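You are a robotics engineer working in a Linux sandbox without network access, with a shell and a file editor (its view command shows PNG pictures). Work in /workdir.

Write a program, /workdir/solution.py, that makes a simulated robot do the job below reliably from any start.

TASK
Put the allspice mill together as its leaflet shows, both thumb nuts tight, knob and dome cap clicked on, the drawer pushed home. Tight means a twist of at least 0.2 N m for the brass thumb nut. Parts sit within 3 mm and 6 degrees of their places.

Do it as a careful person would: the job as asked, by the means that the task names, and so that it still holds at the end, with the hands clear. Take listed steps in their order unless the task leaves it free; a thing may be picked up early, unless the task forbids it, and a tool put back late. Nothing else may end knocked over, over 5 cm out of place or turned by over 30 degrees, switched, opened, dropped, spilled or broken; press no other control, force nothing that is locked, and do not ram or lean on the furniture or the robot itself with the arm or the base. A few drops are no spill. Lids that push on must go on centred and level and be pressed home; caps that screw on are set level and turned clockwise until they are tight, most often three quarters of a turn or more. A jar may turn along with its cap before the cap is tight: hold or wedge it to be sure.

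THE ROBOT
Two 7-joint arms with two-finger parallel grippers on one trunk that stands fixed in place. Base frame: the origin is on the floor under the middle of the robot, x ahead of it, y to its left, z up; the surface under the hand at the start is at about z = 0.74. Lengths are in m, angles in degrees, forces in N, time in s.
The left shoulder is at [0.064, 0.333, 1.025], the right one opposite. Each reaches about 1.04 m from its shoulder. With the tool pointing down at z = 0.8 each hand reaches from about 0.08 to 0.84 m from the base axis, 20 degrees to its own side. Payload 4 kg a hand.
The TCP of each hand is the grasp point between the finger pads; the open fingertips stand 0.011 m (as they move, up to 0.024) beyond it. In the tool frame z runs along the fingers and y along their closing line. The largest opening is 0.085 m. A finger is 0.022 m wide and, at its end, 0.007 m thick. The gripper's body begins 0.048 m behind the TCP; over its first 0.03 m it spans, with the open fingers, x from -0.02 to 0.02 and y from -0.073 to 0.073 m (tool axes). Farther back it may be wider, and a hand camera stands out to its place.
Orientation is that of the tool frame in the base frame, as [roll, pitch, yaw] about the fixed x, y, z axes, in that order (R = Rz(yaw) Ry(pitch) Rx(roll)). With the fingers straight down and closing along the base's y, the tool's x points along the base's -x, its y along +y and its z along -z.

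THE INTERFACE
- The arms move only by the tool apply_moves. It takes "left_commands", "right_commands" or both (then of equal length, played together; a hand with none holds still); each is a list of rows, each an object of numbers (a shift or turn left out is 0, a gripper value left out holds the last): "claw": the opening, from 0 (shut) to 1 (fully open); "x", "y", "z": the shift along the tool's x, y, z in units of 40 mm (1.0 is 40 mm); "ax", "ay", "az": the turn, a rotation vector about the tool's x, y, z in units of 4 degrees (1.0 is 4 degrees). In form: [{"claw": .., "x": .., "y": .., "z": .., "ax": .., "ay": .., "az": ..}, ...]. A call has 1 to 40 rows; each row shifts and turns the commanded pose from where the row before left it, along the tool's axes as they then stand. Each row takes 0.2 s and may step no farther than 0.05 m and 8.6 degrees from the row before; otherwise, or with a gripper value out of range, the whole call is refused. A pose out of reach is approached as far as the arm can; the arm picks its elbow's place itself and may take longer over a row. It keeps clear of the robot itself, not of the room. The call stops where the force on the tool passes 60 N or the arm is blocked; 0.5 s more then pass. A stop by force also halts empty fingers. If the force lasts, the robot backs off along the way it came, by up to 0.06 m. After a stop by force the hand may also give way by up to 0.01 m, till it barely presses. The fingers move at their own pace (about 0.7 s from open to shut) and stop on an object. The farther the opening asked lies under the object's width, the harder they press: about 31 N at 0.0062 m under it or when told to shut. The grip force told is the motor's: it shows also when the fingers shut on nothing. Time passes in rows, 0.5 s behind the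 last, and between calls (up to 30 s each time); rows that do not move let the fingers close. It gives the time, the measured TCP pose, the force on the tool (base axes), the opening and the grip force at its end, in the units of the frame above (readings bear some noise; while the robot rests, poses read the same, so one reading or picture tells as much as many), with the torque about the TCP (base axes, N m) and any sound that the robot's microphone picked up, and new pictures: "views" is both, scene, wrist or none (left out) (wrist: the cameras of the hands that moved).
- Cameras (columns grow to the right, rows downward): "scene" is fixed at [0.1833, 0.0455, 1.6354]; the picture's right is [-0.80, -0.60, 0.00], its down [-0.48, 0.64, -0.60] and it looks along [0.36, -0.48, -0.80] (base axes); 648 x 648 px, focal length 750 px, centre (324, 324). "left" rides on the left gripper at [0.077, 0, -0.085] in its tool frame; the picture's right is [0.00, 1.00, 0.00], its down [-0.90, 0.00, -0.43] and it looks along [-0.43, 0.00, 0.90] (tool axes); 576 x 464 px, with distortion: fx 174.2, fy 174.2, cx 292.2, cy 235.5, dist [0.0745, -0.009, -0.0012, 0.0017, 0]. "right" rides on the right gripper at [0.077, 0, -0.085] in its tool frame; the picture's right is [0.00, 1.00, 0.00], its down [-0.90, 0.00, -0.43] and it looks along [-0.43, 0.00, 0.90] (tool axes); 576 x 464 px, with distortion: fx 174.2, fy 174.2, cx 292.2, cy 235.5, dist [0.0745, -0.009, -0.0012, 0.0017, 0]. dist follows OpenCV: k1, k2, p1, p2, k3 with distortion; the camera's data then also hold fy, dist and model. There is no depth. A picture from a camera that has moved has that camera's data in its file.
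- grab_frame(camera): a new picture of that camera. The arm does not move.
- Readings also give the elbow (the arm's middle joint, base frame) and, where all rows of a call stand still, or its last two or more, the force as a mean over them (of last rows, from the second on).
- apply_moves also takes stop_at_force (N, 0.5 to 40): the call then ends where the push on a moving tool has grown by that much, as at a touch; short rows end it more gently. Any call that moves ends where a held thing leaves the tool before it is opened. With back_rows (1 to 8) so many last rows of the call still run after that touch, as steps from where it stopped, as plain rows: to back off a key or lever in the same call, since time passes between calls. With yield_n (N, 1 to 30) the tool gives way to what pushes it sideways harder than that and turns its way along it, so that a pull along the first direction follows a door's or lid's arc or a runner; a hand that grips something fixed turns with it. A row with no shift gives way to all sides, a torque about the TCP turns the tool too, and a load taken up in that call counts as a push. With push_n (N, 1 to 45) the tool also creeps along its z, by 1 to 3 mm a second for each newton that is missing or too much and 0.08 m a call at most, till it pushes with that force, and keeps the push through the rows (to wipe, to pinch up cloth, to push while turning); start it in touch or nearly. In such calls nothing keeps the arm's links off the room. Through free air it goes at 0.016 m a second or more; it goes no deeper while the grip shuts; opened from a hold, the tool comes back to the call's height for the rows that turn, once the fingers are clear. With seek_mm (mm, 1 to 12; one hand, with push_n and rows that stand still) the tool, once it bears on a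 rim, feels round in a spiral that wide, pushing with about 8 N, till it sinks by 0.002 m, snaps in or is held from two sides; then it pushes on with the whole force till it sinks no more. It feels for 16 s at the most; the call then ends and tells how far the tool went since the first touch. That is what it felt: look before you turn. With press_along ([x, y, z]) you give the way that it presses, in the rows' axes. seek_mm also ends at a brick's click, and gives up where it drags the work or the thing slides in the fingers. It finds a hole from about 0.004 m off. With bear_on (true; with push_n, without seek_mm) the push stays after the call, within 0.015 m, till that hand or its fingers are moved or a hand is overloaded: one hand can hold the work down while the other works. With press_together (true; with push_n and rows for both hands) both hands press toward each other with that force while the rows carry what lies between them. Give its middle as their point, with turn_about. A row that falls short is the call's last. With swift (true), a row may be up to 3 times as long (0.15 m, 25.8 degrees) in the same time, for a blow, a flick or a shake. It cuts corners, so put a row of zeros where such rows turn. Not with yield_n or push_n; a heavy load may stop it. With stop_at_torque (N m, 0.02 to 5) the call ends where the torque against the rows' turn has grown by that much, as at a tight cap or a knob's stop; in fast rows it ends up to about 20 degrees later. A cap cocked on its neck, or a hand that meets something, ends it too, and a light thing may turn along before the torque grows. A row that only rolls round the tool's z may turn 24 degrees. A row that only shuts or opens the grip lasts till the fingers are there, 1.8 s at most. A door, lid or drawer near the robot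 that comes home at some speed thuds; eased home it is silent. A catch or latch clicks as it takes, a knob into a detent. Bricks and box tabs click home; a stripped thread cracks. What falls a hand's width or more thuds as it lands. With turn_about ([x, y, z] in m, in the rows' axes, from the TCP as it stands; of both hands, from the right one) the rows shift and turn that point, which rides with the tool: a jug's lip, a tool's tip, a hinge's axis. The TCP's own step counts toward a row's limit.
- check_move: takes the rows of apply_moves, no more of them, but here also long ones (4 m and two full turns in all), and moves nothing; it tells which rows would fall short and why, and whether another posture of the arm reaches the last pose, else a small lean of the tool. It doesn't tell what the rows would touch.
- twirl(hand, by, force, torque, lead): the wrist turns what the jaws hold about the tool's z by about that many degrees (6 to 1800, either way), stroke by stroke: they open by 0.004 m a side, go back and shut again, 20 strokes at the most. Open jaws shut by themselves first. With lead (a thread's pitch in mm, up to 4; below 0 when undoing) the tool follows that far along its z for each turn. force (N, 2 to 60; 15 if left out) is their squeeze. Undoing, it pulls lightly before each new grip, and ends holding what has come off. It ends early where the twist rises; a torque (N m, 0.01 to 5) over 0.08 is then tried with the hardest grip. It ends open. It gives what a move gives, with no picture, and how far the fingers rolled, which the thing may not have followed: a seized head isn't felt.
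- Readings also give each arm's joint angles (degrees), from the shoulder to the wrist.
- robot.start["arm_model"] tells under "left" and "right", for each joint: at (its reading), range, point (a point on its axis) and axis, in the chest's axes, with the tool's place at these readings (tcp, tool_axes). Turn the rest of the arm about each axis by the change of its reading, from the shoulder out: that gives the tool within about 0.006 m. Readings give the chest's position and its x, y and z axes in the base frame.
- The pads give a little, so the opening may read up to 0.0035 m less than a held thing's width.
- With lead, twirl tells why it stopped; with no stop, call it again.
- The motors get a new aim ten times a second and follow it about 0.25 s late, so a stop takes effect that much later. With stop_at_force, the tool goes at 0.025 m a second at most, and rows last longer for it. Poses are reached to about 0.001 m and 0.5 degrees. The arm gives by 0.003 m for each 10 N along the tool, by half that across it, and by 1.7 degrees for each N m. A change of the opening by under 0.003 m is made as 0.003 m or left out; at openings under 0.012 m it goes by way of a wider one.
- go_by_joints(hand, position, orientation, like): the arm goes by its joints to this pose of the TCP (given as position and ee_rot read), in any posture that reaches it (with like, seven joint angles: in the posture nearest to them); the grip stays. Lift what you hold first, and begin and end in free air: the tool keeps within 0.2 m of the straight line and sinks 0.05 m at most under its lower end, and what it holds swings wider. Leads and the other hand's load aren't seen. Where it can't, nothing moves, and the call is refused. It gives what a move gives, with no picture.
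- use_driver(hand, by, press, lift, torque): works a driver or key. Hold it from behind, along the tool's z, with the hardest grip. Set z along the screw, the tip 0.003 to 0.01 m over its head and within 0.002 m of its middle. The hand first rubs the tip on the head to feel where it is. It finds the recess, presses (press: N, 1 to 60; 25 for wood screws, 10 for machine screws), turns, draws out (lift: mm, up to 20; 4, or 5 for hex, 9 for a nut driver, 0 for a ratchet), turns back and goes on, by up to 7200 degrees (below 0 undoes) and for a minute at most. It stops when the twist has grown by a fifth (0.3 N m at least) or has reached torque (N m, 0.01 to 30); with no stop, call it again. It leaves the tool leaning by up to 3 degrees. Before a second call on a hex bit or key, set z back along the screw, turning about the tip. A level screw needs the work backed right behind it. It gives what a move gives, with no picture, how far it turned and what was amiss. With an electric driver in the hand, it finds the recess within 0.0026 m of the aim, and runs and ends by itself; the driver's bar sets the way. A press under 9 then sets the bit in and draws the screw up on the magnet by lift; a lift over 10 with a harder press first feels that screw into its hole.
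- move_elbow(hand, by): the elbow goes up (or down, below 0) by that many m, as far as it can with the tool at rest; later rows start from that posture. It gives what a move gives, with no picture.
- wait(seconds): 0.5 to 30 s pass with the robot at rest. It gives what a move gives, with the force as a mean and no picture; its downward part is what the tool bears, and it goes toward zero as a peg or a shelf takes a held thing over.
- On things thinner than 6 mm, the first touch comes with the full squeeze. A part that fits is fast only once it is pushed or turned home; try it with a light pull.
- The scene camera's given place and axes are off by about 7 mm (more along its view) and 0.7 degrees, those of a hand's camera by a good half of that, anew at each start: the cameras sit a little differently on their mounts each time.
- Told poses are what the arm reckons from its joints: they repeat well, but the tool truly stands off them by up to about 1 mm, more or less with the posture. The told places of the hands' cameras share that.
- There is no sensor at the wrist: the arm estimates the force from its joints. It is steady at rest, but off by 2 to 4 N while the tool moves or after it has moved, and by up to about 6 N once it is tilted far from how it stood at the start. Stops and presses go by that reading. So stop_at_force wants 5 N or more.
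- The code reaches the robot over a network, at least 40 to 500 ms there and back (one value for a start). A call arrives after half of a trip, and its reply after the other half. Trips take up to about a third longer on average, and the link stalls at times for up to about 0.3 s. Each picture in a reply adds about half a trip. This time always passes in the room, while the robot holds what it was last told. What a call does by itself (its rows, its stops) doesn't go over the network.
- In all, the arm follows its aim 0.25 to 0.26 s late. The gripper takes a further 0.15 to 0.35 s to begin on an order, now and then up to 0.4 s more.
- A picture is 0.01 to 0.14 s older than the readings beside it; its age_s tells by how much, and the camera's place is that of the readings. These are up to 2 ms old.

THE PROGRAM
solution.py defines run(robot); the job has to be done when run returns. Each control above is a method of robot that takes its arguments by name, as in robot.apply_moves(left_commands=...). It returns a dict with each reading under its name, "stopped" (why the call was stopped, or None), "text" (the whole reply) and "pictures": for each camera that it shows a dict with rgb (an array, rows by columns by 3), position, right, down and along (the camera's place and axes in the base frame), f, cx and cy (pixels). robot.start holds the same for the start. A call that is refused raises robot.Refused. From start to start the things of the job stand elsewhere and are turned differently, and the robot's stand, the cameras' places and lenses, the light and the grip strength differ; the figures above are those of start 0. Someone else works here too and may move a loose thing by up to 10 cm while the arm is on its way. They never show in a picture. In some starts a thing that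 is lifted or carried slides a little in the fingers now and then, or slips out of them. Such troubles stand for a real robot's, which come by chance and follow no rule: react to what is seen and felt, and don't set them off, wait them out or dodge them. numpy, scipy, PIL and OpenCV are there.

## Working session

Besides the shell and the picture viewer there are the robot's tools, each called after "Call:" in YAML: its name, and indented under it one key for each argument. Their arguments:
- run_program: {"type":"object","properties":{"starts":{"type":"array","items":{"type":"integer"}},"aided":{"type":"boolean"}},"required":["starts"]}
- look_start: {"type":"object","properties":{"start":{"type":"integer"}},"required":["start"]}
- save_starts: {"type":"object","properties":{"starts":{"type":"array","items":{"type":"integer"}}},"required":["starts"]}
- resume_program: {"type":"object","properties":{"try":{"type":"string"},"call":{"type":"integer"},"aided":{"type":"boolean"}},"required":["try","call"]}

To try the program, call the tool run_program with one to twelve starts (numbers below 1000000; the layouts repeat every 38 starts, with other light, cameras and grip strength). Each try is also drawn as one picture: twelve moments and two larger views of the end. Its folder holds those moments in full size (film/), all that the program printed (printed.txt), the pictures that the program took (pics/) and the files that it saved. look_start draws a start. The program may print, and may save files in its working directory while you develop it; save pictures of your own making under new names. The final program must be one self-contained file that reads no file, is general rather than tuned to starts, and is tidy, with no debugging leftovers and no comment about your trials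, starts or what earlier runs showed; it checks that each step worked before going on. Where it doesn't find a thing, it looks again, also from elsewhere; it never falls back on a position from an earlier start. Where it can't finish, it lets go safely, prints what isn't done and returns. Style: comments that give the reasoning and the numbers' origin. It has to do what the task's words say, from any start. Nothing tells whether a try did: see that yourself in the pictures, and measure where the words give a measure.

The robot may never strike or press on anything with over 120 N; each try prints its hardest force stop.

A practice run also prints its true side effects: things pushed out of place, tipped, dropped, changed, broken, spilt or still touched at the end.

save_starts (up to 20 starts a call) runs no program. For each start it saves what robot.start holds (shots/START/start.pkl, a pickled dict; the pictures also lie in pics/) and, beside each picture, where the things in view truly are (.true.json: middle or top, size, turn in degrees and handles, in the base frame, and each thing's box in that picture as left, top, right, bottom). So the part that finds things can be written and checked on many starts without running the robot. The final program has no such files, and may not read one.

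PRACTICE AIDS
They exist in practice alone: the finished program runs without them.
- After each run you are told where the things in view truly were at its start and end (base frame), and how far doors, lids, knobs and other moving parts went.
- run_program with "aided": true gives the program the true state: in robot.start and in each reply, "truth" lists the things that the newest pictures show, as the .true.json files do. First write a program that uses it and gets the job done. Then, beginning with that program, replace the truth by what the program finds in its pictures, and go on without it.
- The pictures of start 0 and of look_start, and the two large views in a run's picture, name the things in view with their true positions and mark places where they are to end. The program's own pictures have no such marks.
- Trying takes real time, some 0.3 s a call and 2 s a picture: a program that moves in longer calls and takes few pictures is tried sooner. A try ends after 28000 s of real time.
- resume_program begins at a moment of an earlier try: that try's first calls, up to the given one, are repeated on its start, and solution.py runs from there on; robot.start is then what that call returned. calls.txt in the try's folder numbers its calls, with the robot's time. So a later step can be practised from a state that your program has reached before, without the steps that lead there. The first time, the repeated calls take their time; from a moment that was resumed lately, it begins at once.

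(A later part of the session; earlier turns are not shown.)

```bash
cd /workdir; cat tools/lt.py; python3 tools/lt.py 023_start56 0 1200 n | cut -c1-230 | head -120; echo; head -c 1500 runs/023_start3/log.txt
```

```text
# lt.py folder t0 t1 [flags: j=joints, t=torque, n=no calls]: compact log between two clock times
import sys,re
f,t0,t1=sys.argv[1],float(sys.argv[2]),float(sys.argv[3]); fl=sys.argv[4] if len(sys.argv)>4 else ''
for l in open(f'/workdir/runs/{f}/log.txt'):
    m=re.match(r'\s*(#\d+ )?(\d+\.?\d*) ',l)
    if not m or not t0<=float(m[2])<=t1 or (m[1] and 'n' in fl) or "['heard" in l or 'STATE' in l: continue
    l=re.sub(r'\s+',' ',l.strip()).replace('apply_moves ','').replace("'",'').replace(', ',',').replace('[ ','[').replace('{views: wrist}','').replace('{}','').replace('stop_at_force: ','sf').replace('; the commanded pose is now the measured one','')
    if 'j' not in fl: l=re.sub(r' J \[.*?\]','',l)
    if 't' not in fl: l=re.sub(r' T \[.*?\]','',l)
    print(re.sub(r' +',' ',l)[:260])
0 start 56
56 mount [1.47 4.33 -4.12 0.15 0.13 -0.42] table 739.8 bias [-0.32 0.51 0.09] cpu 16
56 13 box 624,-414,123; ring 616,-550,0; cap 670,-559,0; nut 677,-658,0; knob 463,-485,0; nut 762,-714,0; bridge 660,-215,90; bush 606,-138,0; hopper 789,-100,0; burr 398,-447,45; drawer 453,-305,124; crank 530,-749,-169; spindle 
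56 box way 0 (array([-60.,-40.]),np.float64(1.6043449454354757e-15)) [] cpu 0.3
74 spot box True merit 0.64 moved [-0.08 -0.32] -0.0 tool yaw 123 tilt 0
108 spot burr True merit 0.58 moved [-0.19 -0.76] -2.0 tool yaw 45 tilt 0
119 hold burr 1 kept [-0. 0.1 0.3] slid [-0.1 0.1 0.3] gain 0.00 w 40.0 yaw 123 tilt -0 TRUE [-0.4 0.2 0.2] tilt 0 (thought 0)
119 box q 0.60 [0.55 0.02] 0.06
123 sink burr True calls 3 off (box frame) [-0.2 0.8 -0.1] F [-0.8 -1.3 4. ]
125 box q 0.67 [-0.38 -0.19] 0.09
125 part burr 1 q 0.78 [-0.7 0.4 68. 0. 0. -0. ] truth [569. -450. 818.] foot 808 yaw -56.0 tilt 0 box yaw 123.1
130 spot spindle True merit 0.44 moved [-0.65 -0.1 ] 0.0 tool yaw 225 tilt -0
140 hold spindle 1 kept [0.3 0. 0.4] slid [-0.2 2.1 -0. ] gain 0.04 w 7.9 yaw 228 tilt -0 TRUE [0.2 -0. -0.4] tilt 0 (thought 0)
140 box q 0.68 [0.42 0.36] -0.17
146 sink spindle True calls 4 off (box frame) [-0.4 0.7 -0.1] F [0.5 -1.1 3.9]
149 box q 0.68 [-1.05 -0.2 ] 0.03
149 part spindle 1 q 0.46 [-0.3 0.4 57. -0. -0. -120. ] truth [569. -450. 856.] foot 797 yaw -87.0 tilt 0 box yaw 122.9
153 spot hopper True merit 0.68 moved [1.98 -0.02] 0.0 tool yaw 195 tilt -20
166 hold hopper 1 kept [-1.1 -0.5 -0. ] slid [-0.8 -1.1 0.3] gain -0.00 w 56.9 yaw 153 tilt -20 TRUE [-0.9 -0.1 -0.5] tilt 0 (thought 0)
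166 box q 0.51 [0.51 -0.13] -0.03
176 sink hopper True calls 4 off (box frame) [-0.1 0.2 0.4] F [0. -0.7 5. ]
178 box q 0.70 [0.87 0.06] -0.03
178 part hopper 1 q 0.82 [-0.1 -2.1 68. -0. -0. -165. ] truth [569. -450. 831.] foot 808 yaw -22.0 tilt 0 box yaw 122.9
182 spot bridge True merit 0.78 moved [-0.34 -0.08] 0.0 tool yaw 90 tilt 0
193 hold bridge 1 kept [-0.1 -0. -0.1] slid [-0.7 0.6 -0.3] gain 0.02 w 24.0 yaw 123 tilt 0 TRUE [-0.1 0.4 -0.6] tilt 0 (thought 0)
193 box q 0.81 [-0.61 -0.15] 0.19
202 sink bridge True calls 5 off (box frame) [-0.5 -0.4 1.5] F [1.8 -0.8 4.2]
207 box q 0.78 [0.86 -0.03] -0.21
207 part bridge 1 q 0.65 [-0. -0.3 114. 0. 0. 0. ] truth [570. -450. 858.] foot 854 yaw -57.0 tilt 0 box yaw 122.8
211 spot nut True merit 0.80 moved [-0.09 -0.45] 0.0 tool yaw 45 tilt -0
222 hold nut 1 kept [0.1 0.1 0.1] slid [-0.4 0.9 -0.5] gain 0.01 w 26.0 yaw 77 tilt 0 TRUE [0.2 -0.2 -0.7] tilt 1 (thought 0)
222 box q 0.70 [-1.05 0.58] 0.15
226 sink nut True calls 3 off (box frame) [-0.3 0.1 0. ] F [1.3 -0.4 4.7]
228 box q 0.74 [-0.76 -0.06] 0.07
228 part bridge 1 q 0.61 [-0.7 -0.4 114. 0. 0. 0. ] truth [570. -450. 858.] foot 854 yaw -57.0 tilt 0 box yaw 123.1
228 part nut 1 q 0.74 [51. -0.1 128. -0. -0. -90. ] truth [541. -406. 875.] foot 868 yaw -46.0 tilt 0 box yaw 123.1
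228 nut before truth [541. -406. 875.] foot 868 yaw -46.0 tilt 0
230 box q 0.72 [0.71 -0.02] -0.04
365 box q 0.79 [-0.37 0.45] 0.06
365 part nut 2 q 0.77 [51.5 -0.1 121.7 0. 0. 0. ] truth [541. -405. 869.] foot 862 yaw -73.0 tilt 0 box yaw 123.1
365 part bridge 1 q 0.71 [-0.6 -0.2 114. 0. 0. 0. ] truth [569. -449. 858.] foot 854 yaw -57.0 tilt 0 box yaw 123.1
365 nut after truth [541. -405. 869.] foot 862 yaw -73.0 tilt 0 turned 2261
370 spot nut True merit 0.85 moved [0.37 -0.24] 0.0 tool yaw 150 tilt -20
381 hold nut 1 kept [-0. 0.1 0.2] slid [1. -0.7 -4.2] gain -0.03 w 25.2 yaw 153 tilt -20 TRUE [0.5 0. -0.1] tilt 0 (thought 0)
381 box q 0.82 [-0.25 -0.07] -0.28
385 sink nut True calls 3 off (box frame) [-0.3 -0.2 -0.1] F [1.1 -3.7 3.1]
388 box q 0.79 [0.39 -0.34] 0.02
388 part bridge 1 q 0.59 [-0.1 -0.3 114. 0. 0. 0. ] truth [569. -449. 858.] foot 854 yaw -57.0 tilt 0 box yaw 122.8
388 part nut 1 q 0.88 [-51.9 -0.3 128. -0. -0. -120. ] truth [597. -492. 875.] foot 868 yaw -71.0 tilt 0 box yaw 122.8
388 nut before truth [597. -492. 875.] foot 868 yaw -71.0 tilt 0
389 box q 0.71 [-0.38 0.34] 0.17
526 box q 0.76 [0.59 0.05] 0.07
526 part nut 2 q 0.84 [-52. 0.7 120.6 0. 0. -0. ] truth [597. -492. 869.] foot 862 yaw -102.0 tilt 0 box yaw 123.1
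526 part bridge 1 q 0.63 [-0.5 0.2 114. 0. 0. -0. ] truth [569. -449. 858.] foot 854 yaw -57.0 tilt 0 box yaw 123.1
526 nut after truth [597. -492. 869.] foot 862 yaw -102.0 tilt 0 turned 2191
531 spot bush True merit 0.80 moved [-0.12 -0.31] 0.0 tool yaw 90 tilt 0
539 TROUBLE the bush slipped out of the fingers
576 locate bush 16 [658. -182.] [740. 756.] merit 0.11 mid [657.7 -174.5 749.4] lean 87 axis 89 yaw -91 cpu 0.6
576 locate bush 16 [658. -250.] [740. 756.] merit 0.09 mid [658.7 -254.5 749.2] lean 93 axis 92 yaw 91 cpu 0.6
576 locate bush 16 [622. -156.] [740. 756.] merit 0.10 mid [628.3 -165.2 764.8] lean 96 axis -1 yaw -0 cpu 0.6
576 locate bush 16 [540. -486.] [740. 807.] merit 0.08 mid [537.3 -500. 749.3] lean 90 axis 40 yaw -138 cpu 0.6
576 locate bush 16 [608. -522.] [740. 807.] merit 0.08 mid [605. -513.5 749.2] lean 91 axis 123 yaw 122 cpu 0.6
592 locate bush 3 [658. -175.] [740. 756.] merit 0.16 mid [647.4 -166.6 748.5] lean 94 axis 180 yaw 180 cpu 0.6
592 examine bush False rest 0 truth [611. -149. 750.] foot 736 yaw 156.0 tilt 90
604 locate bush 3 [628. -165.] [740.] merit 0.12 mid [626.7 -168.7 749.2] lean 90 axis 0 yaw 0 cpu 0.4
604 examine bush False rest 0 truth [611. -149. 750.] foot 736 yaw 156.0 tilt 90
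604 TROUBLE the bush isnt to be found
604 searched bush False truth [611. -149. 750.] foot 736 yaw 156.0 tilt 90
643 mount [1.47 4.33 -4.12 0.15 0.13 -0.42] table 739.8 bias [-0.24 0.58 0.07] cpu 34
643 12 box 569,-448,123; burr 570,-449,123; spindle 569,-449,3; hopper 571,-447,-42; bridge 570,-449,123; nut 542,-405,123; nut 597,-492,123; ring 616,-550,0; cap 670,-559,0; knob 463,-485,0; drawer 453,-305,124; crank 530,-749,-1
688 locate bush 16 [658. -182.] [740. 756.] merit 0.10 mid [657.4 -173.9 749.3] lean 89 axis 89 yaw -91 cpu 0.5
688 locate bush 16 [658. -250.] [740. 756.] merit 0.08 mid [662.5 -261.4 765.4] lean 180 axis 0 yaw 180 cpu 0.5
688 locate bush 16 [620. -158.] [740. 756.] merit 0.10 mid [628.2 -162.9 764.8] lean 95 axis 0 yaw 0 cpu 0.5
688 locate bush 16 [538. -484.] [740. 807.] merit 0.07 mid [530.2 -487.9 748.9] lean 89 axis 38 yaw -146 cpu 0.5
688 locate bush 16 [512. -444.] [740. 807.] merit 0.11 mid [503.5 -436. 816.5] lean 92 axis -147 yaw -149 cpu 0.5
704 locate bush 3 [503. -436.] [740. 807.] merit 0.16 mid [499.3 -429.9 816.2] lean 91 axis 22 yaw 20 cpu 0.5
704 examine bush False rest 0 truth [611. -149. 750.] foot 736 yaw 156.0 tilt 90
716 locate bush 3 [657. -174.] [740. 756.] merit 0.18 mid [647.5 -164.6 749.4] lean 94 axis 180 yaw 180 cpu 0.5
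716 examine bush False rest 0 truth [611. -149. 750.] foot 736 yaw 156.0 tilt 90
716 TROUBLE the bush isnt to be found
716 searched bush False truth [611. -149. 750.] foot 736 yaw 156.0 tilt 90
754 mount [1.47 4.33 -4.12 0.15 0.13 -0.42] table 739.8 bias [-0.24 0.57 0.05] cpu 45
754 12 box 569,-449,123; burr 569,-449,123; spindle 569,-449,3; hopper 571,-447,-42; bridge 569,-449,123; nut 541,-405,123; nut 597,-493,123; ring 616,-550,0; cap 670,-559,0; knob 463,-485,0; drawer 453,-305,124; crank 530,-749,-1
794 locate bush 16 [658. -182.] [740. 756.] merit 0.10 mid [659.9 -177.6 749.4] lean 91 axis -90 yaw -90 cpu 0.6
794 locate bush 16 [658. -250.] [740. 756.] merit 0.08 mid [660.7 -254.1 765.3] lean 95 axis 89 yaw 90 cpu 0.7
794 locate bush 16 [620. -158.] [740. 756.] merit 0.10 mid [625.7 -168.9 749. ] lean 96 axis 1 yaw 0 cpu 0.6
794 locate bush 16 [538. -484.] [740. 807.] merit 0.07 mid [536.7 -498.4 749.1] lean 89 axis 43 yaw -137 cpu 0.6
794 locate bush 16 [556. -554.] [740. 807.] merit 0.06 mid [554.3 -544.1 749.2] lean 91 axis -116 yaw -118 cpu 0.6
811 locate bush 3 [660. -178.] [740. 756.] merit 0.13 mid [648.2 -176.5 749. ] lean 91 axis 103 yaw 105 cpu 0.6
811 examine bush False rest 0 truth [611. -149. 750.] foot 736 yaw 156.0 tilt 90
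822 locate bush 3 [626. -169.] [740.] merit 0.13 mid [622.7 -155.9 749.7] lean 86 axis 137 yaw -43 cpu 0.4
822 examine bush False rest 0 truth [611. -149. 750.] foot 736 yaw 156.0 tilt 90
822 TROUBLE the bush isnt to be found
822 searched bush False truth [611. -149. 750.] foot 736 yaw 156.0 tilt 90
862 mount [1.47 4.33 -4.12 0.15 0.13 -0.42] table 739.8 bias [-0.25 0.58 0.07] cpu 57
862 12 box 569,-449,123; burr 569,-450,123; spindle 569,-449,3; hopper 571,-448,-42; bridge 569,-449,123; nut 541,-406,123; nut 597,-493,123; ring 616,-550,0; cap 670,-559,0; knob 463,-485,0; drawer 453,-305,124; crank 530,-749,-1
907 locate bush 16 [658. -182.] [740. 756.] merit 0.11 mid [658. -173.7 749.4] lean 88 axis 89 yaw -91 cpu 0.6
907 locate bush 16 [658. -250.] [740. 756.] merit 0.09 mid [662.7 -261.9 765.6] lean 180 axis 0 yaw 180 cpu 0.6
907 locate bush 16 [620. -158.] [740. 756.] merit 0.10 mid [628.2 -165.2 765.1] lean 95 axis 1 yaw 1 cpu 0.6
907 locate bush 16 [538. -482.] [740. 807.] merit 0.07 mid [535.4 -497.1 748.8] lean 88 axis 37 yaw -140 cpu 0.6
907 locate bush 16 [510. -444.] [740. 807.] merit 0.13 mid [503.6 -434.9 816.4] lean 92 axis -148 yaw -149 cpu 0.6
924 locate bush 3 [504. -435.] [740. 807.] merit 0.18 mid [510.8 -439.5 749.2] lean 88 axis -148 yaw 31 cpu 0.6
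924 examine bush False rest 0 truth [611. -149. 750.] foot 736 yaw 156.0 tilt 90
937 locate bush 3 [658. -174.] [740. 756.] merit 0.15 mid [647.5 -169.3 748.9] lean 90 axis -80 yaw 104 cpu 0.6
937 examine bush False rest 0 truth [611. -149. 750.] foot 736 yaw 156.0 tilt 90
948 locate bush 3 [628. -165.] [740.] merit 0.14 mid [634.8 -165.8 749.1] lean 90 axis -180 yaw -180 cpu 0.4
948 examine bush False rest 0 truth [611. -149. 750.] foot 736 yaw 156.0 tilt 90
948 TROUBLE the bush isnt to be found
948 searched bush False truth [611. -149. 750.] foot 736 yaw 156.0 tilt 90
989 mount [1.47 4.33 -4.12 0.15 0.13 -0.42] table 739.8 bias [-0.25 0.58 0.07] cpu 70
989 12 box 569,-449,123; burr 569,-449,123; spindle 569,-449,3; hopper 571,-447,-42; bridge 569,-449,123; nut 541,-405,123; nut 597,-493,123; ring 616,-550,0; cap 670,-559,0; knob 463,-485,0; drawer 453,-305,124; crank 530,-749,-1
1030 locate bush 16 [658. -182.] [740. 756.] merit 0.11 mid [657.3 -173.7 749.2] lean 88 axis 92 yaw -89 cpu 0.6
1030 locate bush 16 [658. -250.] [740. 756.] merit 0.09 mid [659.2 -246.3 749.3] lean 92 axis -88 yaw -89 cpu 0.6
1030 locate bush 16 [620. -156.] [740. 756.] merit 0.10 mid [625.9 -168.1 749.2] lean 95 axis 2 yaw 1 cpu 0.6
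1030 locate bush 16 [538. -482.] [740. 807.] merit 0.06 mid [546. -475. 748.9] lean 93 axis -140 yaw -138 cpu 0.6
1030 locate bush 16 [580. -536.] [740. 807.] merit 0.06 mid [566.4 -529. 748.9] lean 90 axis -60 yaw 120 cpu 0.6
1047 locate bush 3 [657. -174.] [740. 756.] merit 0.11 mid [644.2 -169.6 748.7] lean 92 axis -74 yaw -73 cpu 0.5
1047 examine bush False rest 0 truth [611. -149. 750.] foot 736 yaw 156.0 tilt 90
1047 TROUBLE the bush isnt to be found
1047 searched bush False truth [611. -149. 750.] foot 736 yaw 156.0 tilt 90

0 start 3
    #1 3.4 apply_moves n=16 claw=85 {'views': 'wrist'} -> [ 419.2 -117.1  997.9] [179.5, 0.2, -97.5] F [3.5, -0.2, 0.7] T [0.09, 0.5, 0.17] w 0.0853 0.1 J [  57   20   37   96  -13   70 -114] right hand out of reach, approached as far as the arm can: row 14 (row 14: the arm would meet the other arm; short by 0.029 m and 7.0 degrees)
3 TROUBLE the arm stopped on its way (out of reach)
    #2 4.6 apply_moves n=6 claw=85 {'views': 'wrist'} -> [ 419.1 -117.5  997.8] [179.5, 0.2, -97.6] F [3.6, -0.2, 0.2] T [0.1, 0.53, 0.17] w 0.0853 0.1 J [  57   20   37   96  -13   70 -115] right hand out of reach, approached as far as the arm can: row 3 (row 3: the arm would meet the other arm; short by 0.014 m and 4.0 degrees)
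5 TROUBLE the arm stopped on its way (out of reach)
    #3 5.8 apply_moves n=6 claw=85 {'views': 'wrist'} -> [ 419.1 -117.5  997.8] [179.5, 0.2, -97.6] F [3.6, -0.2, 0.3] T [0.1, 0.54, 0.17] w 0.0853 0.0 J [  57   20   37   96  -13   70 -115] right hand out of reach, approached as far as the arm can: row 3 (row 3: the arm would meet the other arm; short by 0.014 m and 4.0 degrees)
6 TROUBLE the arm stopped on its way (out of reach)
    #4 7.1 apply_moves n=6 claw=85 {'views': 'wrist'} -> [ 419.1 -117.5  997.8] [179.5, 0.2, -97.6] F [3.8, -0.2, 0.4] T [0.1, 0.54, 0.15] w 0.0853 0.0 J [  57   20   37   96  -13   70 -115] right hand out of reach, approached as far as the arm can: row 3 (row 3: the arm would meet the other arm; short by 0.014 m and 4.0 degrees)
7 T
```

```bash
cd /workdir; cat tools/viz.py; python3 tools/lt.py 023_start56 528 545; ls runs/023_start56 | head -30; cat src/c_camera.py src/d_fit.py
```

```text
import sys; sys.path.insert(0,'/workdir'); sys.path.insert(0,'/workdir/tools')
import mill
from mill import *
import pickle
from mont import mont
from data import load
np.set_printoptions(precision=2,suppress=True,linewidth=170)
NAMES={'walnut mill box':'box','ring burr':'burr','burr spindle':'spindle','copper hopper':'hopper','iron bridge':'bridge','brass bush':'bush','red grind ring':'ring','steel crank':'crank','catch drawer':'drawer','brass thumb nut':'nut','black dome cap':'cap','walnut crank knob':'knob'}
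def tpose(t):
    n=NAMES[t['name']]; c=np.array(t['centre'])*1000
    T=flat(c[0],c[1],t['foot_top_z'][0]*1000,t['yaw'])
    if n=='crank': T=T@flat(-35.5)
    return n,T
def truths(r): return [tpose(t) for t in r.get('truth') or [] if t['name'] in NAMES]
def calmount(c): return TOLD_MOUNT@pose(np.array(c[:3])*1000,np.degrees(c[3:6]))
def mkview(r,mount=TOLD_MOUNT): return View(r['pictures']['right'],r['right_width']*1000,mount)
def crop(view,uvs,size=300,gamma=0.7,pad=6,cols=((0,255,0),(255,0,255),(255,255,0),(0,0,255)),both=False):
    a=np.vstack(uvs[:1]); lo=a.min(0)-pad; hi=a.max(0)+pad; c=(lo+hi)/2; S=size/(hi-lo).max()
    M=np.array([[S,0,size/2-c[0]*S],[0,S,size/2-c[1]*S]])
    im=cv2.warpAffine(view.rgb[...,::-1].copy(),M,(size,size),flags=cv2.INTER_CUBIC)
    im=(255*(im/255.)**gamma).astype(np.uint8); raw=im.copy()
    for uv,col in zip(uvs,cols):
        for p in uv@M[:,:2].T+M[:,2]:
            if abs(p).max()<5000: cv2.circle(im,(int(round(p[0]*4)),int(round(p[1]*4))),3,col,-1,cv2.LINE_AA,2)
    return np.hstack([raw,im]) if both else im
def kept(path):
    f=open(path+'/views.pkl','rb'); out=[]
    while True:
        try: d=pickle.load(f)
        except EOFError: return out
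        v=View.__new__(View); v.__dict__.update(d['view']); v.rgb=cv2.imdecode(v.rgb,1); d['view']=v; out.append(d)
#211 531.2 n=22 claw=32 -> [606.6 -137.9 829.9] [179.9,0.3,-90.0] F [1.01,-1.62,1.1] w 0.0316 0.1
531 spot bush True merit 0.80 moved [-0.12 -0.31] 0.0 tool yaw 90 tilt 0
#212 534.4 n=12 {sf6} -> [606.3 -138.4 788.3] [-180.0,-0.1,-90.0] F [0.0,-1.8,1.8] w 0.0316 0.0
#213 536.1 n=5 {sf6} -> [605.7 -138.5 773.7] [-180.0,-0.1,-90.0] F [0.1,-0.8,1.8] w 0.0316 0.0
#214 537.4 n=1 claw=9 -> [605.7 -138.4 774. ] [-180.0,-0.1,-90.0] F [0.24,-0.91,1.91] w 0.0187 31.4
#215 539.4 n=22 -> [596.8 -210.9 804.8] [-179.9,0.1,-89.4] F [-0.2,1.1,1.3] w 0.0096 0.1 stopped in row 7: the held thing left the tool
539 TROUBLE the bush slipped out of the fingers
#216 543.0 n=14 claw=85 -> [420.1 -90.7 990.3] [-179.8,0.1,-90.0] F [-0.08,-0.95,0.03] w 0.0852 0.0
#217 545.0 n=6 claw=85 -> [419.7 -179.5 990. ] [179.8,0.2,-90.0] F [1.59,-1.88,1.72] w 0.0852 0.2
bench.pkl
calls.txt
film
film.png
first.pkl
log.txt
pics
printed.txt
solution.py
state143.pkl
state210.pkl
state215.pkl
state253.pkl
state291.pkl
state30.pkl
state329.pkl
state370.pkl
state40.pkl
state405.pkl
state51.pkl
state62.pkl
state75.pkl
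views.pkl
z000_spot_box.jpg
z001_spot_burr.jpg
z002_hold_burr.jpg
z003_part_burr.jpg
z004_spot_spindle.jpg
z005_hold_spindle.jpg
z006_part_spindle.jpg


# ---------------------------------------------------------------------------
# The gripper and its camera
# ---------------------------------------------------------------------------

OPEN = 85.0
# Where the camera is told to sit on the tool (columns: the picture's right, down, along).
TOLD_MOUNT = pose((76.9, 0, -84.2), (0, -25.48, 0)) @ flat(yaw=90)


def fingertip(width):
    """How far the fingertips stand beyond the TCP: the fingers swing on 57 mm links."""
    return np.sqrt(57 ** 2 - (width / 2 - 5.6) ** 2) - 32.5


def gripper_blocks(width):
    """Pads, finger backs, links and body in the tool frame, at this opening."""
    y, z = width / 2, fingertip(width)
    blocks = [Block(around(20), around(max(y + 31, 61)), (-95, -48))]
    for s in (-1, 1):
        blocks += [Block(around(11), (s * y, s * (y + 7)), (z - 38, z)),
                   Block(around(12), (s * (y + 5), s * (y + 14)), (z - 38, z - 11)),
                   Block(around(14), (s * (y + 5), s * (y + 22)), (z - 45, z - 26)),
                   Block(around(20), (s * (y + 1), s * (y + 31)), (-48, z - 38))]
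    return blocks


class View:
    """One picture of the hand camera, with the tool's pose and the camera's place on the tool."""

    def __init__(self, picture, width, mount=TOLD_MOUNT):
        told = np.eye(4)
        axes = np.array([picture['right'], picture['down'], picture['along']]).T
        told[:3, :3] = Rotation.from_matrix(axes).as_matrix()
        told[:3, 3] = np.asarray(picture['position']) * 1000
        self.tool = told @ inv(TOLD_MOUNT)
        self.mount, self.width = mount, width
        self.rgb = np.asarray(picture['rgb'])
        self.focal = np.array([picture['f'], picture.get('fy', picture['f'])])
        self.centre = np.array([picture['cx'], picture['cy']])
        self.dist = np.asarray(picture.get('dist', np.zeros(5)), float)

    @property
    def camera(self):
        return self.tool @ self.mount

    def but(self, **changes):
        view = copy.copy(self)
        vars(view).update(changes)
        return view

    def pixels(self, points):
        """Where points that are given in the camera's frame show in the picture."""
        x, y = np.moveaxis(points[..., :2] / np.maximum(points[..., 2:], 1), -1, 0)
        k1, k2, p1, p2, _ = self.dist
        r2 = np.minimum(x * x + y * y, 6)  # 6 lies beyond the picture's corners
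        gain = 1 + k1 * r2 + k2 * r2 * r2
        return np.stack([x * gain + 2 * p1 * x * y + p2 * (r2 + 2 * x * x),
                         y * gain + p1 * (r2 + 2 * y * y) + 2 * p2 * x * y], -1) * self.focal + self.centre

    def project(self, points):
        return self.pixels(apply(inv(self.camera), points))

    def field(self):
        return edge_field(self.rgb)

    def free(self):
        """1 where the picture shows the room, 0 on the gripper and along the border."""
        mask = np.zeros(self.rgb.shape[:2], np.uint8)
        mask[4:-4, 4:-4] = 1
        for block in gripper_blocks(self.width):
            hull = cv2.convexHull(self.pixels(apply(inv(self.mount), block.corners())).astype(np.int32))
            cv2.fillConvexPoly(mask, hull, 0)
        return cv2.erode(mask, np.ones((5, 5), np.uint8))


def sample(image, uv, how=cv2.INTER_LINEAR):
    """The image's values at a table of pixel places."""
    return cv2.remap(image, uv.astype(np.float32), None, how)


# Brightness and two colour differences. Hue counts more than in plain RGB, as steel is about as bright as the wood.
CHANNELS = np.array([[1 / 3, 1 / 3, 1 / 3], [1, 0, -1], [0.5, -1, 0.5]])


def edge_field(rgb):
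    """Per pixel a complex number: its angle is twice the edge normal's, its size goes to 1 at clear edges.

    Contrast is taken as a ratio, so shade and sun count alike; wood grain stays well under the 0.05 a pixel
    at which the size is one half."""
    level = cv2.transform(np.log(rgb.astype(np.float32) + 25), CHANNELS)
    gx, gy = (cv2.Scharr(level, cv2.CV_32F, dx, 1 - dx, scale=1 / 32) for dx in (1, 0))
    xx, yy, xy = (cv2.transform(p, np.ones((1, 3))) for p in (gx * gx, gy * gy, gx * gy))
    return np.dstack([xx - yy, 2 * xy]) / (xx + yy + 0.05 ** 2)[..., None]


# ---------------------------------------------------------------------------
# Fitting shapes to the edges in pictures
# ---------------------------------------------------------------------------

class Outline:
    """The edges that a shape at about a known pose shows in one view."""

    def __init__(self, view, shape, T, hidden_by=(), held=False):
        self.view = view
        eye = view.camera[:3, 3]
        self.scale = (inv(view.camera) @ T)[2, 3] / view.focal[0]  # mm a pixel
        e = shape.edges(apply(inv(T), eye), max(1.5 * self.scale, 0.8))
        points = apply(T, e[:, :3])
        shows = np.ones(len(e), bool)
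        for other, where in hidden_by:
            shows &= ~other.hides(apply(inv(where), points), apply(inv(where), eye))
        free = np.ones(view.rgb.shape[:2], np.uint8) if held else view.free
        if len(e):
            shows &= sample(free, view.project(points)[None], cv2.INTER_NEAREST)[0] > 0
        self.points, self.along = e[shows, :3], e[shows, 3:]
        self.share = shows.mean() if len(e) else 0.0

    def draw(self, T, mount=None):
        """The points' pixels with the shape at T, and pixels a little farther along each edge."""
        seen = inv(self.view.camera if mount is None else self.view.tool @ mount) @ T
        return [self.view.pixels(apply(seen, self.points + along * self.along)) for along in (0, 0.1)]

    def score(self, T, shifts=np.zeros((1, 3))):
        """How well the picture's edges agree with the shape at T, for each of these shifts."""
        uv, farther = self.draw(T)
        normals = (farther - uv)[:, ::-1] * (1, -1) / np.maximum(norm(farther - uv), 1e-9)[:, None]
        some = slice(None, None, 1 + len(uv) // 150)
        points = apply(inv(self.view.camera) @ T, self.points[some])
        return agreement(self.view.field, self.view.pixels(points + (shifts @ self.view.camera[:3, :3])[:, None]), normals[some])


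def nearest_edges(rgb, uv, normals, reach):
    """How far along each normal the best edge lies (pixels), and how clear it is (0 to 1)."""
    steps = np.arange(-reach - 0.75, reach + 0.8, 0.25)
    profile = sample(rgb.astype(np.float32), uv[:, None] + steps[:, None] * normals[:, None], cv2.INTER_CUBIC)
    slope = norm((profile[:, 4:] - profile[:, :-4]) @ CHANNELS.T)
    left, middle, right, steps = slope[:, :-2], slope[:, 1:-1], slope[:, 2:], steps[3:-3]
    peaks = np.where((middle > left) & (middle >= right), middle, 0)
    best = np.argmax(peaks / (1 + (2 * steps / reach) ** 2), axis=1)
    left, middle, right, peak = (a[np.arange(len(uv)), best] for a in (left, middle, right, peaks))
    between = (right - left) / np.maximum(2 * (2 * middle - left - right), 1e-6)
    contrast = peak / (profile[np.arange(len(uv)), best + 3].mean(axis=1) + 25)
    return steps[best] + 0.25 * np.clip(between, -1, 1), contrast ** 2 / (contrast ** 2 + 0.06 ** 2)


def refine(sights, x, spread, reaches=(2, 1.5, 1.5, 1.25)):
    """Shift the numbers x until the drawn edges lie on the pictures' edges.

    `sights` are (picture, weight, draw) with draw(x) giving pixels and a second set of pixels a little farther
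    along each edge. `spread` tells how far each number is likely to lie from zero."""
    x = np.array(x, float)
    for reach in reaches:
        rows, misses, weights = [], [], []
        for rgb, weight, draw in sights:
            uv, farther = draw(x)
            normals = (farther - uv)[:, ::-1] * (1, -1) / np.maximum(norm(farther - uv), 1e-9)[:, None]
            miss, clear = nearest_edges(rgb, uv, normals, reach)
            rows.append(np.array([np.sum((draw(x + d)[0] - uv) * normals, axis=1) / 0.01
                                  for d in np.eye(len(x)) * 0.01]).T)
            misses.append(miss)
            weights.append(weight * clear)
        J, miss, weight = np.vstack(rows), np.concatenate(misses), np.concatenate(weights)
        prior, step = (0.5 / np.asarray(spread, float)) ** 2, np.zeros(len(x))
        for tolerance in (1.0, 0.5, 0.35, 0.35):  # pixels; edges that miss by more count less and less
            w = weight / (1 + ((miss - J @ step) / tolerance) ** 2)
            step = np.linalg.solve(J.T @ (J * w[:, None]) + np.diag(prior), J.T @ (w * miss) - prior * x)
        x += step
    return x


def agreement(field, uv, normals):
    """Mean match (-1 to 1) of the edge field with edges at these pixels; uv may hold many tries in its rows."""
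    doubled = np.stack([normals[..., 0] ** 2 - normals[..., 1] ** 2, 2 * normals[..., 0] * normals[..., 1]], -1)
    return np.mean(np.sum(sample(field, uv) * doubled, axis=-1), axis=-1)


def grid(*spans):
    """All combinations of values from (half range, step) pairs."""
    return np.array(list(itertools.product(*[np.arange(-(n := int(half / step)), n + 1) * step for half, step in spans])))


def match(outlines, T, shifts=np.zeros((1, 3))):
    """The outlines' mean score for each shift; near and free views count most."""
    shares = [o.share / o.scale ** 2 for o in outlines]
    return np.average([o.score(T, shifts) for o in outlines], axis=0, weights=shares)


def displaced(T, frame, x):
    """T, shifted along and turned about the axes of a frame."""
    return frame @ pose(x[:3], x[3:]) @ inv(frame) @ T


def scan(outlines, T, frame, search, step):
    """Try out shifts and turns of T as far as the six numbers of `search` say. Gives the best match and its numbers."""
    turn_step = np.degrees(1.5 * step / norm(apply(inv(frame) @ T, outlines[0].points)).max())
    shifts, best = grid(*[(half, step) for half in search[:3]]), (-1.0, None)
    for turn in grid(*[(half, turn_step) for half in search[3:]]):
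        scores = match(outlines, displaced(T, frame, np.r_[0, 0, 0, turn]), shifts @ frame[:3, :3].T)
        if scores.max() > best[0]:
            best = scores.max(), np.r_[shifts[scores.argmax()], turn]
    return best


def fit(outlines, T, spread, search=(0,) * 6, frame=None):
    """The pose near T in which a thing's outlines match best, and how well they do.

    `spread` tells how far the thing is likely to be shifted along and turned about the axes of `frame` (its own,
    if none is given); 0 holds it fast. `search` tells how far each of the six is tried out first."""
    outlines = [o for o in outlines if len(o.points) >= 8]
    if not outlines:
        return T, 0.0
    frame, spread = T if frame is None else frame, np.array(spread, float)
    start = scan(outlines, T, frame, search, min(o.scale for o in outlines))[1]
    free = np.eye(6)[:, spread > 0]
    sights = [(o.view.rgb, 1.0, lambda x, o=o: o.draw(displaced(T, frame, free @ x))) for o in outlines]
    found = displaced(T, frame, free @ refine(sights, start @ free, spread @ free))
    return found, float(match(outlines, found)[0])


def fit_upright(outlines, T, reach, turn=0.0):
    """`fit` for a thing that stands at a known height, within `reach` of T and turned by up to `turn`."""
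    return fit(outlines, T, (reach + 1, reach + 1, 0, 0, 0, 2 * turn), (reach, reach, 0, 0, 0, turn))


def finger_edges():
    """Edges of the open pads and of the palm's notch, in the tool frame: the camera's own calibration target."""
    edges = []
    for s in (-1, 1):
        y = s * 42.55
        edges += [line((-10.57, y, -24), (-10.57, y, 6), 1.2), line((-7, y, 10.88), (7, y, 10.88), 1.0),
                  line((8.72, y + s, 10.88), (8.72, y + 6 * s, 10.88), 0.6),
                  line((11, y + 1.54 * s, -24), (11, y + 1.54 * s, 6), 1.5),
                  line((11, y + 2 * s, -26.28), (11, y + 7 * s, -26.28), 0.6),
                  line((9.84, 9 * s, -48.16), (9.84, 14.5 * s, -48.16), 0.4),
                  line((9.84, 1.5 * s, -49.89), (9.84, 6.5 * s, -48.55), 0.5)]
    return np.vstack(edges)


def mount_of(x):
    return TOLD_MOUNT @ pose(x[:3], x[3:6])


MOUNT_SPREAD = (3, 3, 6, 0.3, 0.3, 0.3)  # mm and degrees, from the stated tolerance of the camera's mount


def finger_sight(views):
    """The open fingers as a sight for `refine`, and the camera's offset that they give by themselves."""
    view, edges = views[0], finger_edges()
    # The fingers stand still while the room passes behind them, so the brighter values make a clean background.
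    rgb = np.sort([v.rgb for v in views], axis=0)[3 * len(views) // 4]

    def draw(x):
        back = inv(mount_of(x))
        return [view.pixels(apply(back, edges[:, :3] + along * edges[:, 3:])) for along in (0, 0.1)]

    field, x = edge_field(rgb), np.zeros(6)
    for blur, spans in ((2.0, [(10, 1), (10, 1), (22, 1.5)]), (0.7, [(2, 0.4), (2, 0.4), (3, 0.5)])):
        uv, farther = draw(x)
        normals = (farther - uv)[:, ::-1] * (1, -1) / norm(farther - uv)[:, None]
        points, shifts = apply(inv(mount_of(x)), edges[::2, :3]), grid(*spans)
        soft = cv2.GaussianBlur(field, None, blur)
        scores = np.concatenate([agreement(soft, view.pixels(points - part[:, None]), normals[::2])
                                 for part in np.array_split(shifts, 20)])
        x[:3] += shifts[scores.argmax()]
    sight = rgb, 3.0, draw
    return sight, refine([sight], x, MOUNT_SPREAD)


def calibrate(views, box_views, B):
    """The camera's mount and the box's pose, from the open fingers and from the box as seen from several sides."""
    fingers, x = finger_sight(views)
    x = np.r_[x, np.zeros(4)]

    def box_at(x):
        return B @ flat(*x[6:])

    sights = [(view.rgb, 0.3, lambda x, o=Outline(view, SHAPES['box'], B): o.draw(box_at(x), mount_of(x)))
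              for view in box_views]
    x = refine([fingers, *sights], x, (*MOUNT_SPREAD, 5, 5, 1.5, 3), (3, 2, 1.5, 1.5, 1.25))
    return mount_of(x), box_at(x)
```

```bash
cd /workdir; python3 tools/lt.py 023_start1 0 1200 n | grep -v "locate.* 16 " | cut -c1-200 | head -90
```

```text
0 start 1
52 mount [-1. 1.15 -6.39 0.24 -0.04 0.14] table 739.8 bias [-0.52 -0.47 0.11] cpu 16
52 13 box 701,-356,-96; knob 488,-441,0; ring 545,-382,0; nut 675,-574,0; cap 630,-553,0; nut 698,-517,0; hopper 481,-70,0; bridge 681,-94,82; bush 552,-98,0; drawer 565,-188,-153; crank 476,-205,-90;
70 spot nut True merit 0.79 moved [-0.01 -0.09] 0.0 tool yaw 120 tilt 0
79 DROP nut from [684.36 -503.09 790.04]
80 TROUBLE the nut slipped out of the fingers
132 locate nut 3 [658. -588.] [740.] merit 0.51 mid [660.4 -584.8 752.4] lean 89 axis -141 yaw 40 cpu 0.4
132 examine nut True rest 1 truth [661. -585. 753.] foot 740 yaw 131.0 tilt 90
132 searched nut True truth [661. -585. 753.] foot 740 yaw 131.0 tilt 90
132 plan nut cost 1.4 pick [649. -594. 767.] [39. 35.] put [653. -600. 762.] [156. -54.] cpu 0.3
172 locate nut 3 [667. -607.] [740.] merit 0.84 mid [666.5 -606.7 746.5] lean 0 axis 0 yaw 0 cpu 0.4
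172 examine nut True rest 0 truth [666. -607. 747.] foot 740 yaw -25.0 tilt 0
176 spot nut True merit 0.84 moved [0.14 -0.31] 0.0 tool yaw 45 tilt -0
183 hold nut 1 kept [0. 0. -0.2] slid [-0.3 0.4 1.2] gain -0.00 w 25.5 yaw 45 tilt 0 TRUE [0.1 -0.2 -1.2] tilt 1 (thought 0)
187 sink nut True calls 3 off (box frame) [-0.4 -0.3 -0.1] F [-1.5 -1.8 1.9]
189 RECOVERED nut 137 s
192 spot cap True merit 0.85 moved [-0.52 -0.34] 0.0 tool yaw 45 tilt 0
200 DROP cap from [652.99 -489.12 793.14]
202 TROUBLE the cap slipped out of the fingers
254 locate cap 3 [673. -620.] [740.] merit 0.26 mid [669.4 -610.7 748.6] lean 180 axis 0 yaw 180 cpu 0.3
254 examine cap False rest 0 truth [630. -557. 749.] foot 736 yaw 41.0 tilt 90
265 locate cap 3 [639. -572.] [740.] merit 0.34 mid [632. -561.8 748.8] lean 88 axis -63 yaw 110 cpu 0.3
265 examine cap True rest 1 truth [630. -557. 749.] foot 736 yaw 41.0 tilt 90
265 searched cap True truth [630. -557. 749.] foot 736 yaw 41.0 tilt 90
265 plan cap cost 40.6 pick [636. -570. 767.] [117. 25.] put [588. -548. 762.] [158. -55.] cpu 0.1
265 plan cap {turning: False} cost 0.1 pick [631. -560. 765.] [117. 0.] put [601. -553. 765.] [158. 0.] cpu 0.1
296 locate cap 3 [604. -554.] [740.] merit 0.77 mid [600.9 -550.5 748.6] lean 91 axis 159 yaw 161 cpu 0.3
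296 examine cap True rest 1 truth [601. -551. 749.] foot 736 yaw 69.0 tilt 90
296 plan cap cost 1.6 pick [585. -544. 762.] [159. -55.] put [466. -354. 766.] [177. 35.] cpu 0.1
331 locate cap 3 [453. -354.] [740.] merit 0.87 mid [454.8 -353.6 748.7] lean 0 axis 0 yaw 0 cpu 0.3
331 examine cap True rest 0 truth [455. -354. 749.] foot 740 yaw 31.0 tilt 0
339 spot cap True merit 0.87 moved [-0.26 -0.27] 0.0 tool yaw 60 tilt -0
346 hold cap 1 kept [0.1 -0. 0.1] slid [0.5 -0.5 -1.1] gain 0.01 w 17.7 yaw 60 tilt 0 TRUE [-0.5 0.5 -0. ] tilt 0 (thought 0)
350 sink cap True calls 3 off (box frame) [0.2 0.1 0.1] F [-0.6 -2. 1.1]
352 RECOVERED cap 163 s
354 spot knob True merit 0.85 moved [-0.29 -0.02] 0.0 tool yaw 60 tilt 0
363 DROP knob from [576.94 -436.04 813.74]
365 TROUBLE the knob slipped out of the fingers
416 locate knob 3 [537. -436.] [740.] merit 0.74 mid [536.8 -436.4 753.6] lean 0 axis 0 yaw 0 cpu 0.3
416 examine knob True rest 0 truth [537. -437. 754.] foot 740 yaw 66.0 tilt 0
416 searched knob True truth [537. -437. 754.] foot 740 yaw 66.0 tilt 0
422 spot knob True merit 0.76 moved [-0.32 -0.03] 0.0 tool yaw 120 tilt 0
429 hold knob 1 kept [0. -0.1 0.5] slid [0.6 -0.9 0.5] gain -0.01 w 24.8 yaw 120 tilt 0 TRUE [0.6 0. -0.7] tilt 1 (thought 0)
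433 sink knob True calls 3 off (box frame) [-0.6 0. -0.5] F [-1.1 1.1 0.6]
435 RECOVERED knob 83 s
439 spot ring True merit 0.88 moved [-0.19 0.03] 0.0 tool yaw 60 tilt -0
447 DROP ring from [589.97 -375.11 821.85]
448 TROUBLE the ring slipped out of the fingers
502 locate ring 3 [688. -623.] [740.] merit 0.07 mid [679.1 -617.4 756.8] lean 94 axis -4 yaw -2 cpu 0.3
502 examine ring False rest 0 truth [547. -384. 747.] foot 740 yaw -75.0 tilt 0
502 TROUBLE the ring isnt to be found
502 searched ring False truth [547. -384. 747.] foot 740 yaw -75.0 tilt 0
502 FAILED ring the ring isnt to be found
509 spot bush True merit 0.56 moved [-0.27 -0.37] 0.0 tool yaw 120 tilt 0
517 DROP bush from [564.59 -119.09 794.94]
518 TROUBLE the bush slipped out of the fingers
570 locate bush 3 [687. -616.] [740.] merit 0.14 mid [684.9 -618.4 748.8] lean 92 axis -32 yaw -31 cpu 0.4
570 examine bush False rest 0 truth [550. -99. 750.] foot 740 yaw -49.0 tilt 0
570 TROUBLE the bush isnt to be found
570 searched bush False truth [550. -99. 750.] foot 740 yaw -49.0 tilt 0
570 FAILED bush the bush isnt to be found
578 spot hopper True merit 0.69 moved [-0.08 -0.34] 0.0 tool yaw 105 tilt 0
586 DROP hopper from [511.19 -108.06 795.04]
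588 TROUBLE the hopper slipped out of the fingers
641 locate hopper 3 [510. -61.] [740.] merit 0.78 mid [504.9 -61.3 762.6] lean 0 axis 0 yaw 0 cpu 0.6
641 examine hopper True rest 0 truth [505. -61. 763.] foot 740 yaw -67.0 tilt 0
641 searched hopper True truth [505. -61. 763.] foot 740 yaw -67.0 tilt 0
649 spot hopper True merit 0.76 moved [-0.04 0.13] 0.0 tool yaw 105 tilt 0
656 hold hopper 1 kept [0.2 -0.3 0.2] slid [0.4 -0.6 0.2] gain -0.00 w 56.4 yaw 105 tilt -0 TRUE [0. 0.2 -0.5] tilt 0 (thought 0)
660 sink hopper True calls 3 off (box frame) [-0.8 -0.3 0.4] F [-2.6 -0.9 0.2]
663 RECOVERED hopper 92 s
663 end cpu 46
```

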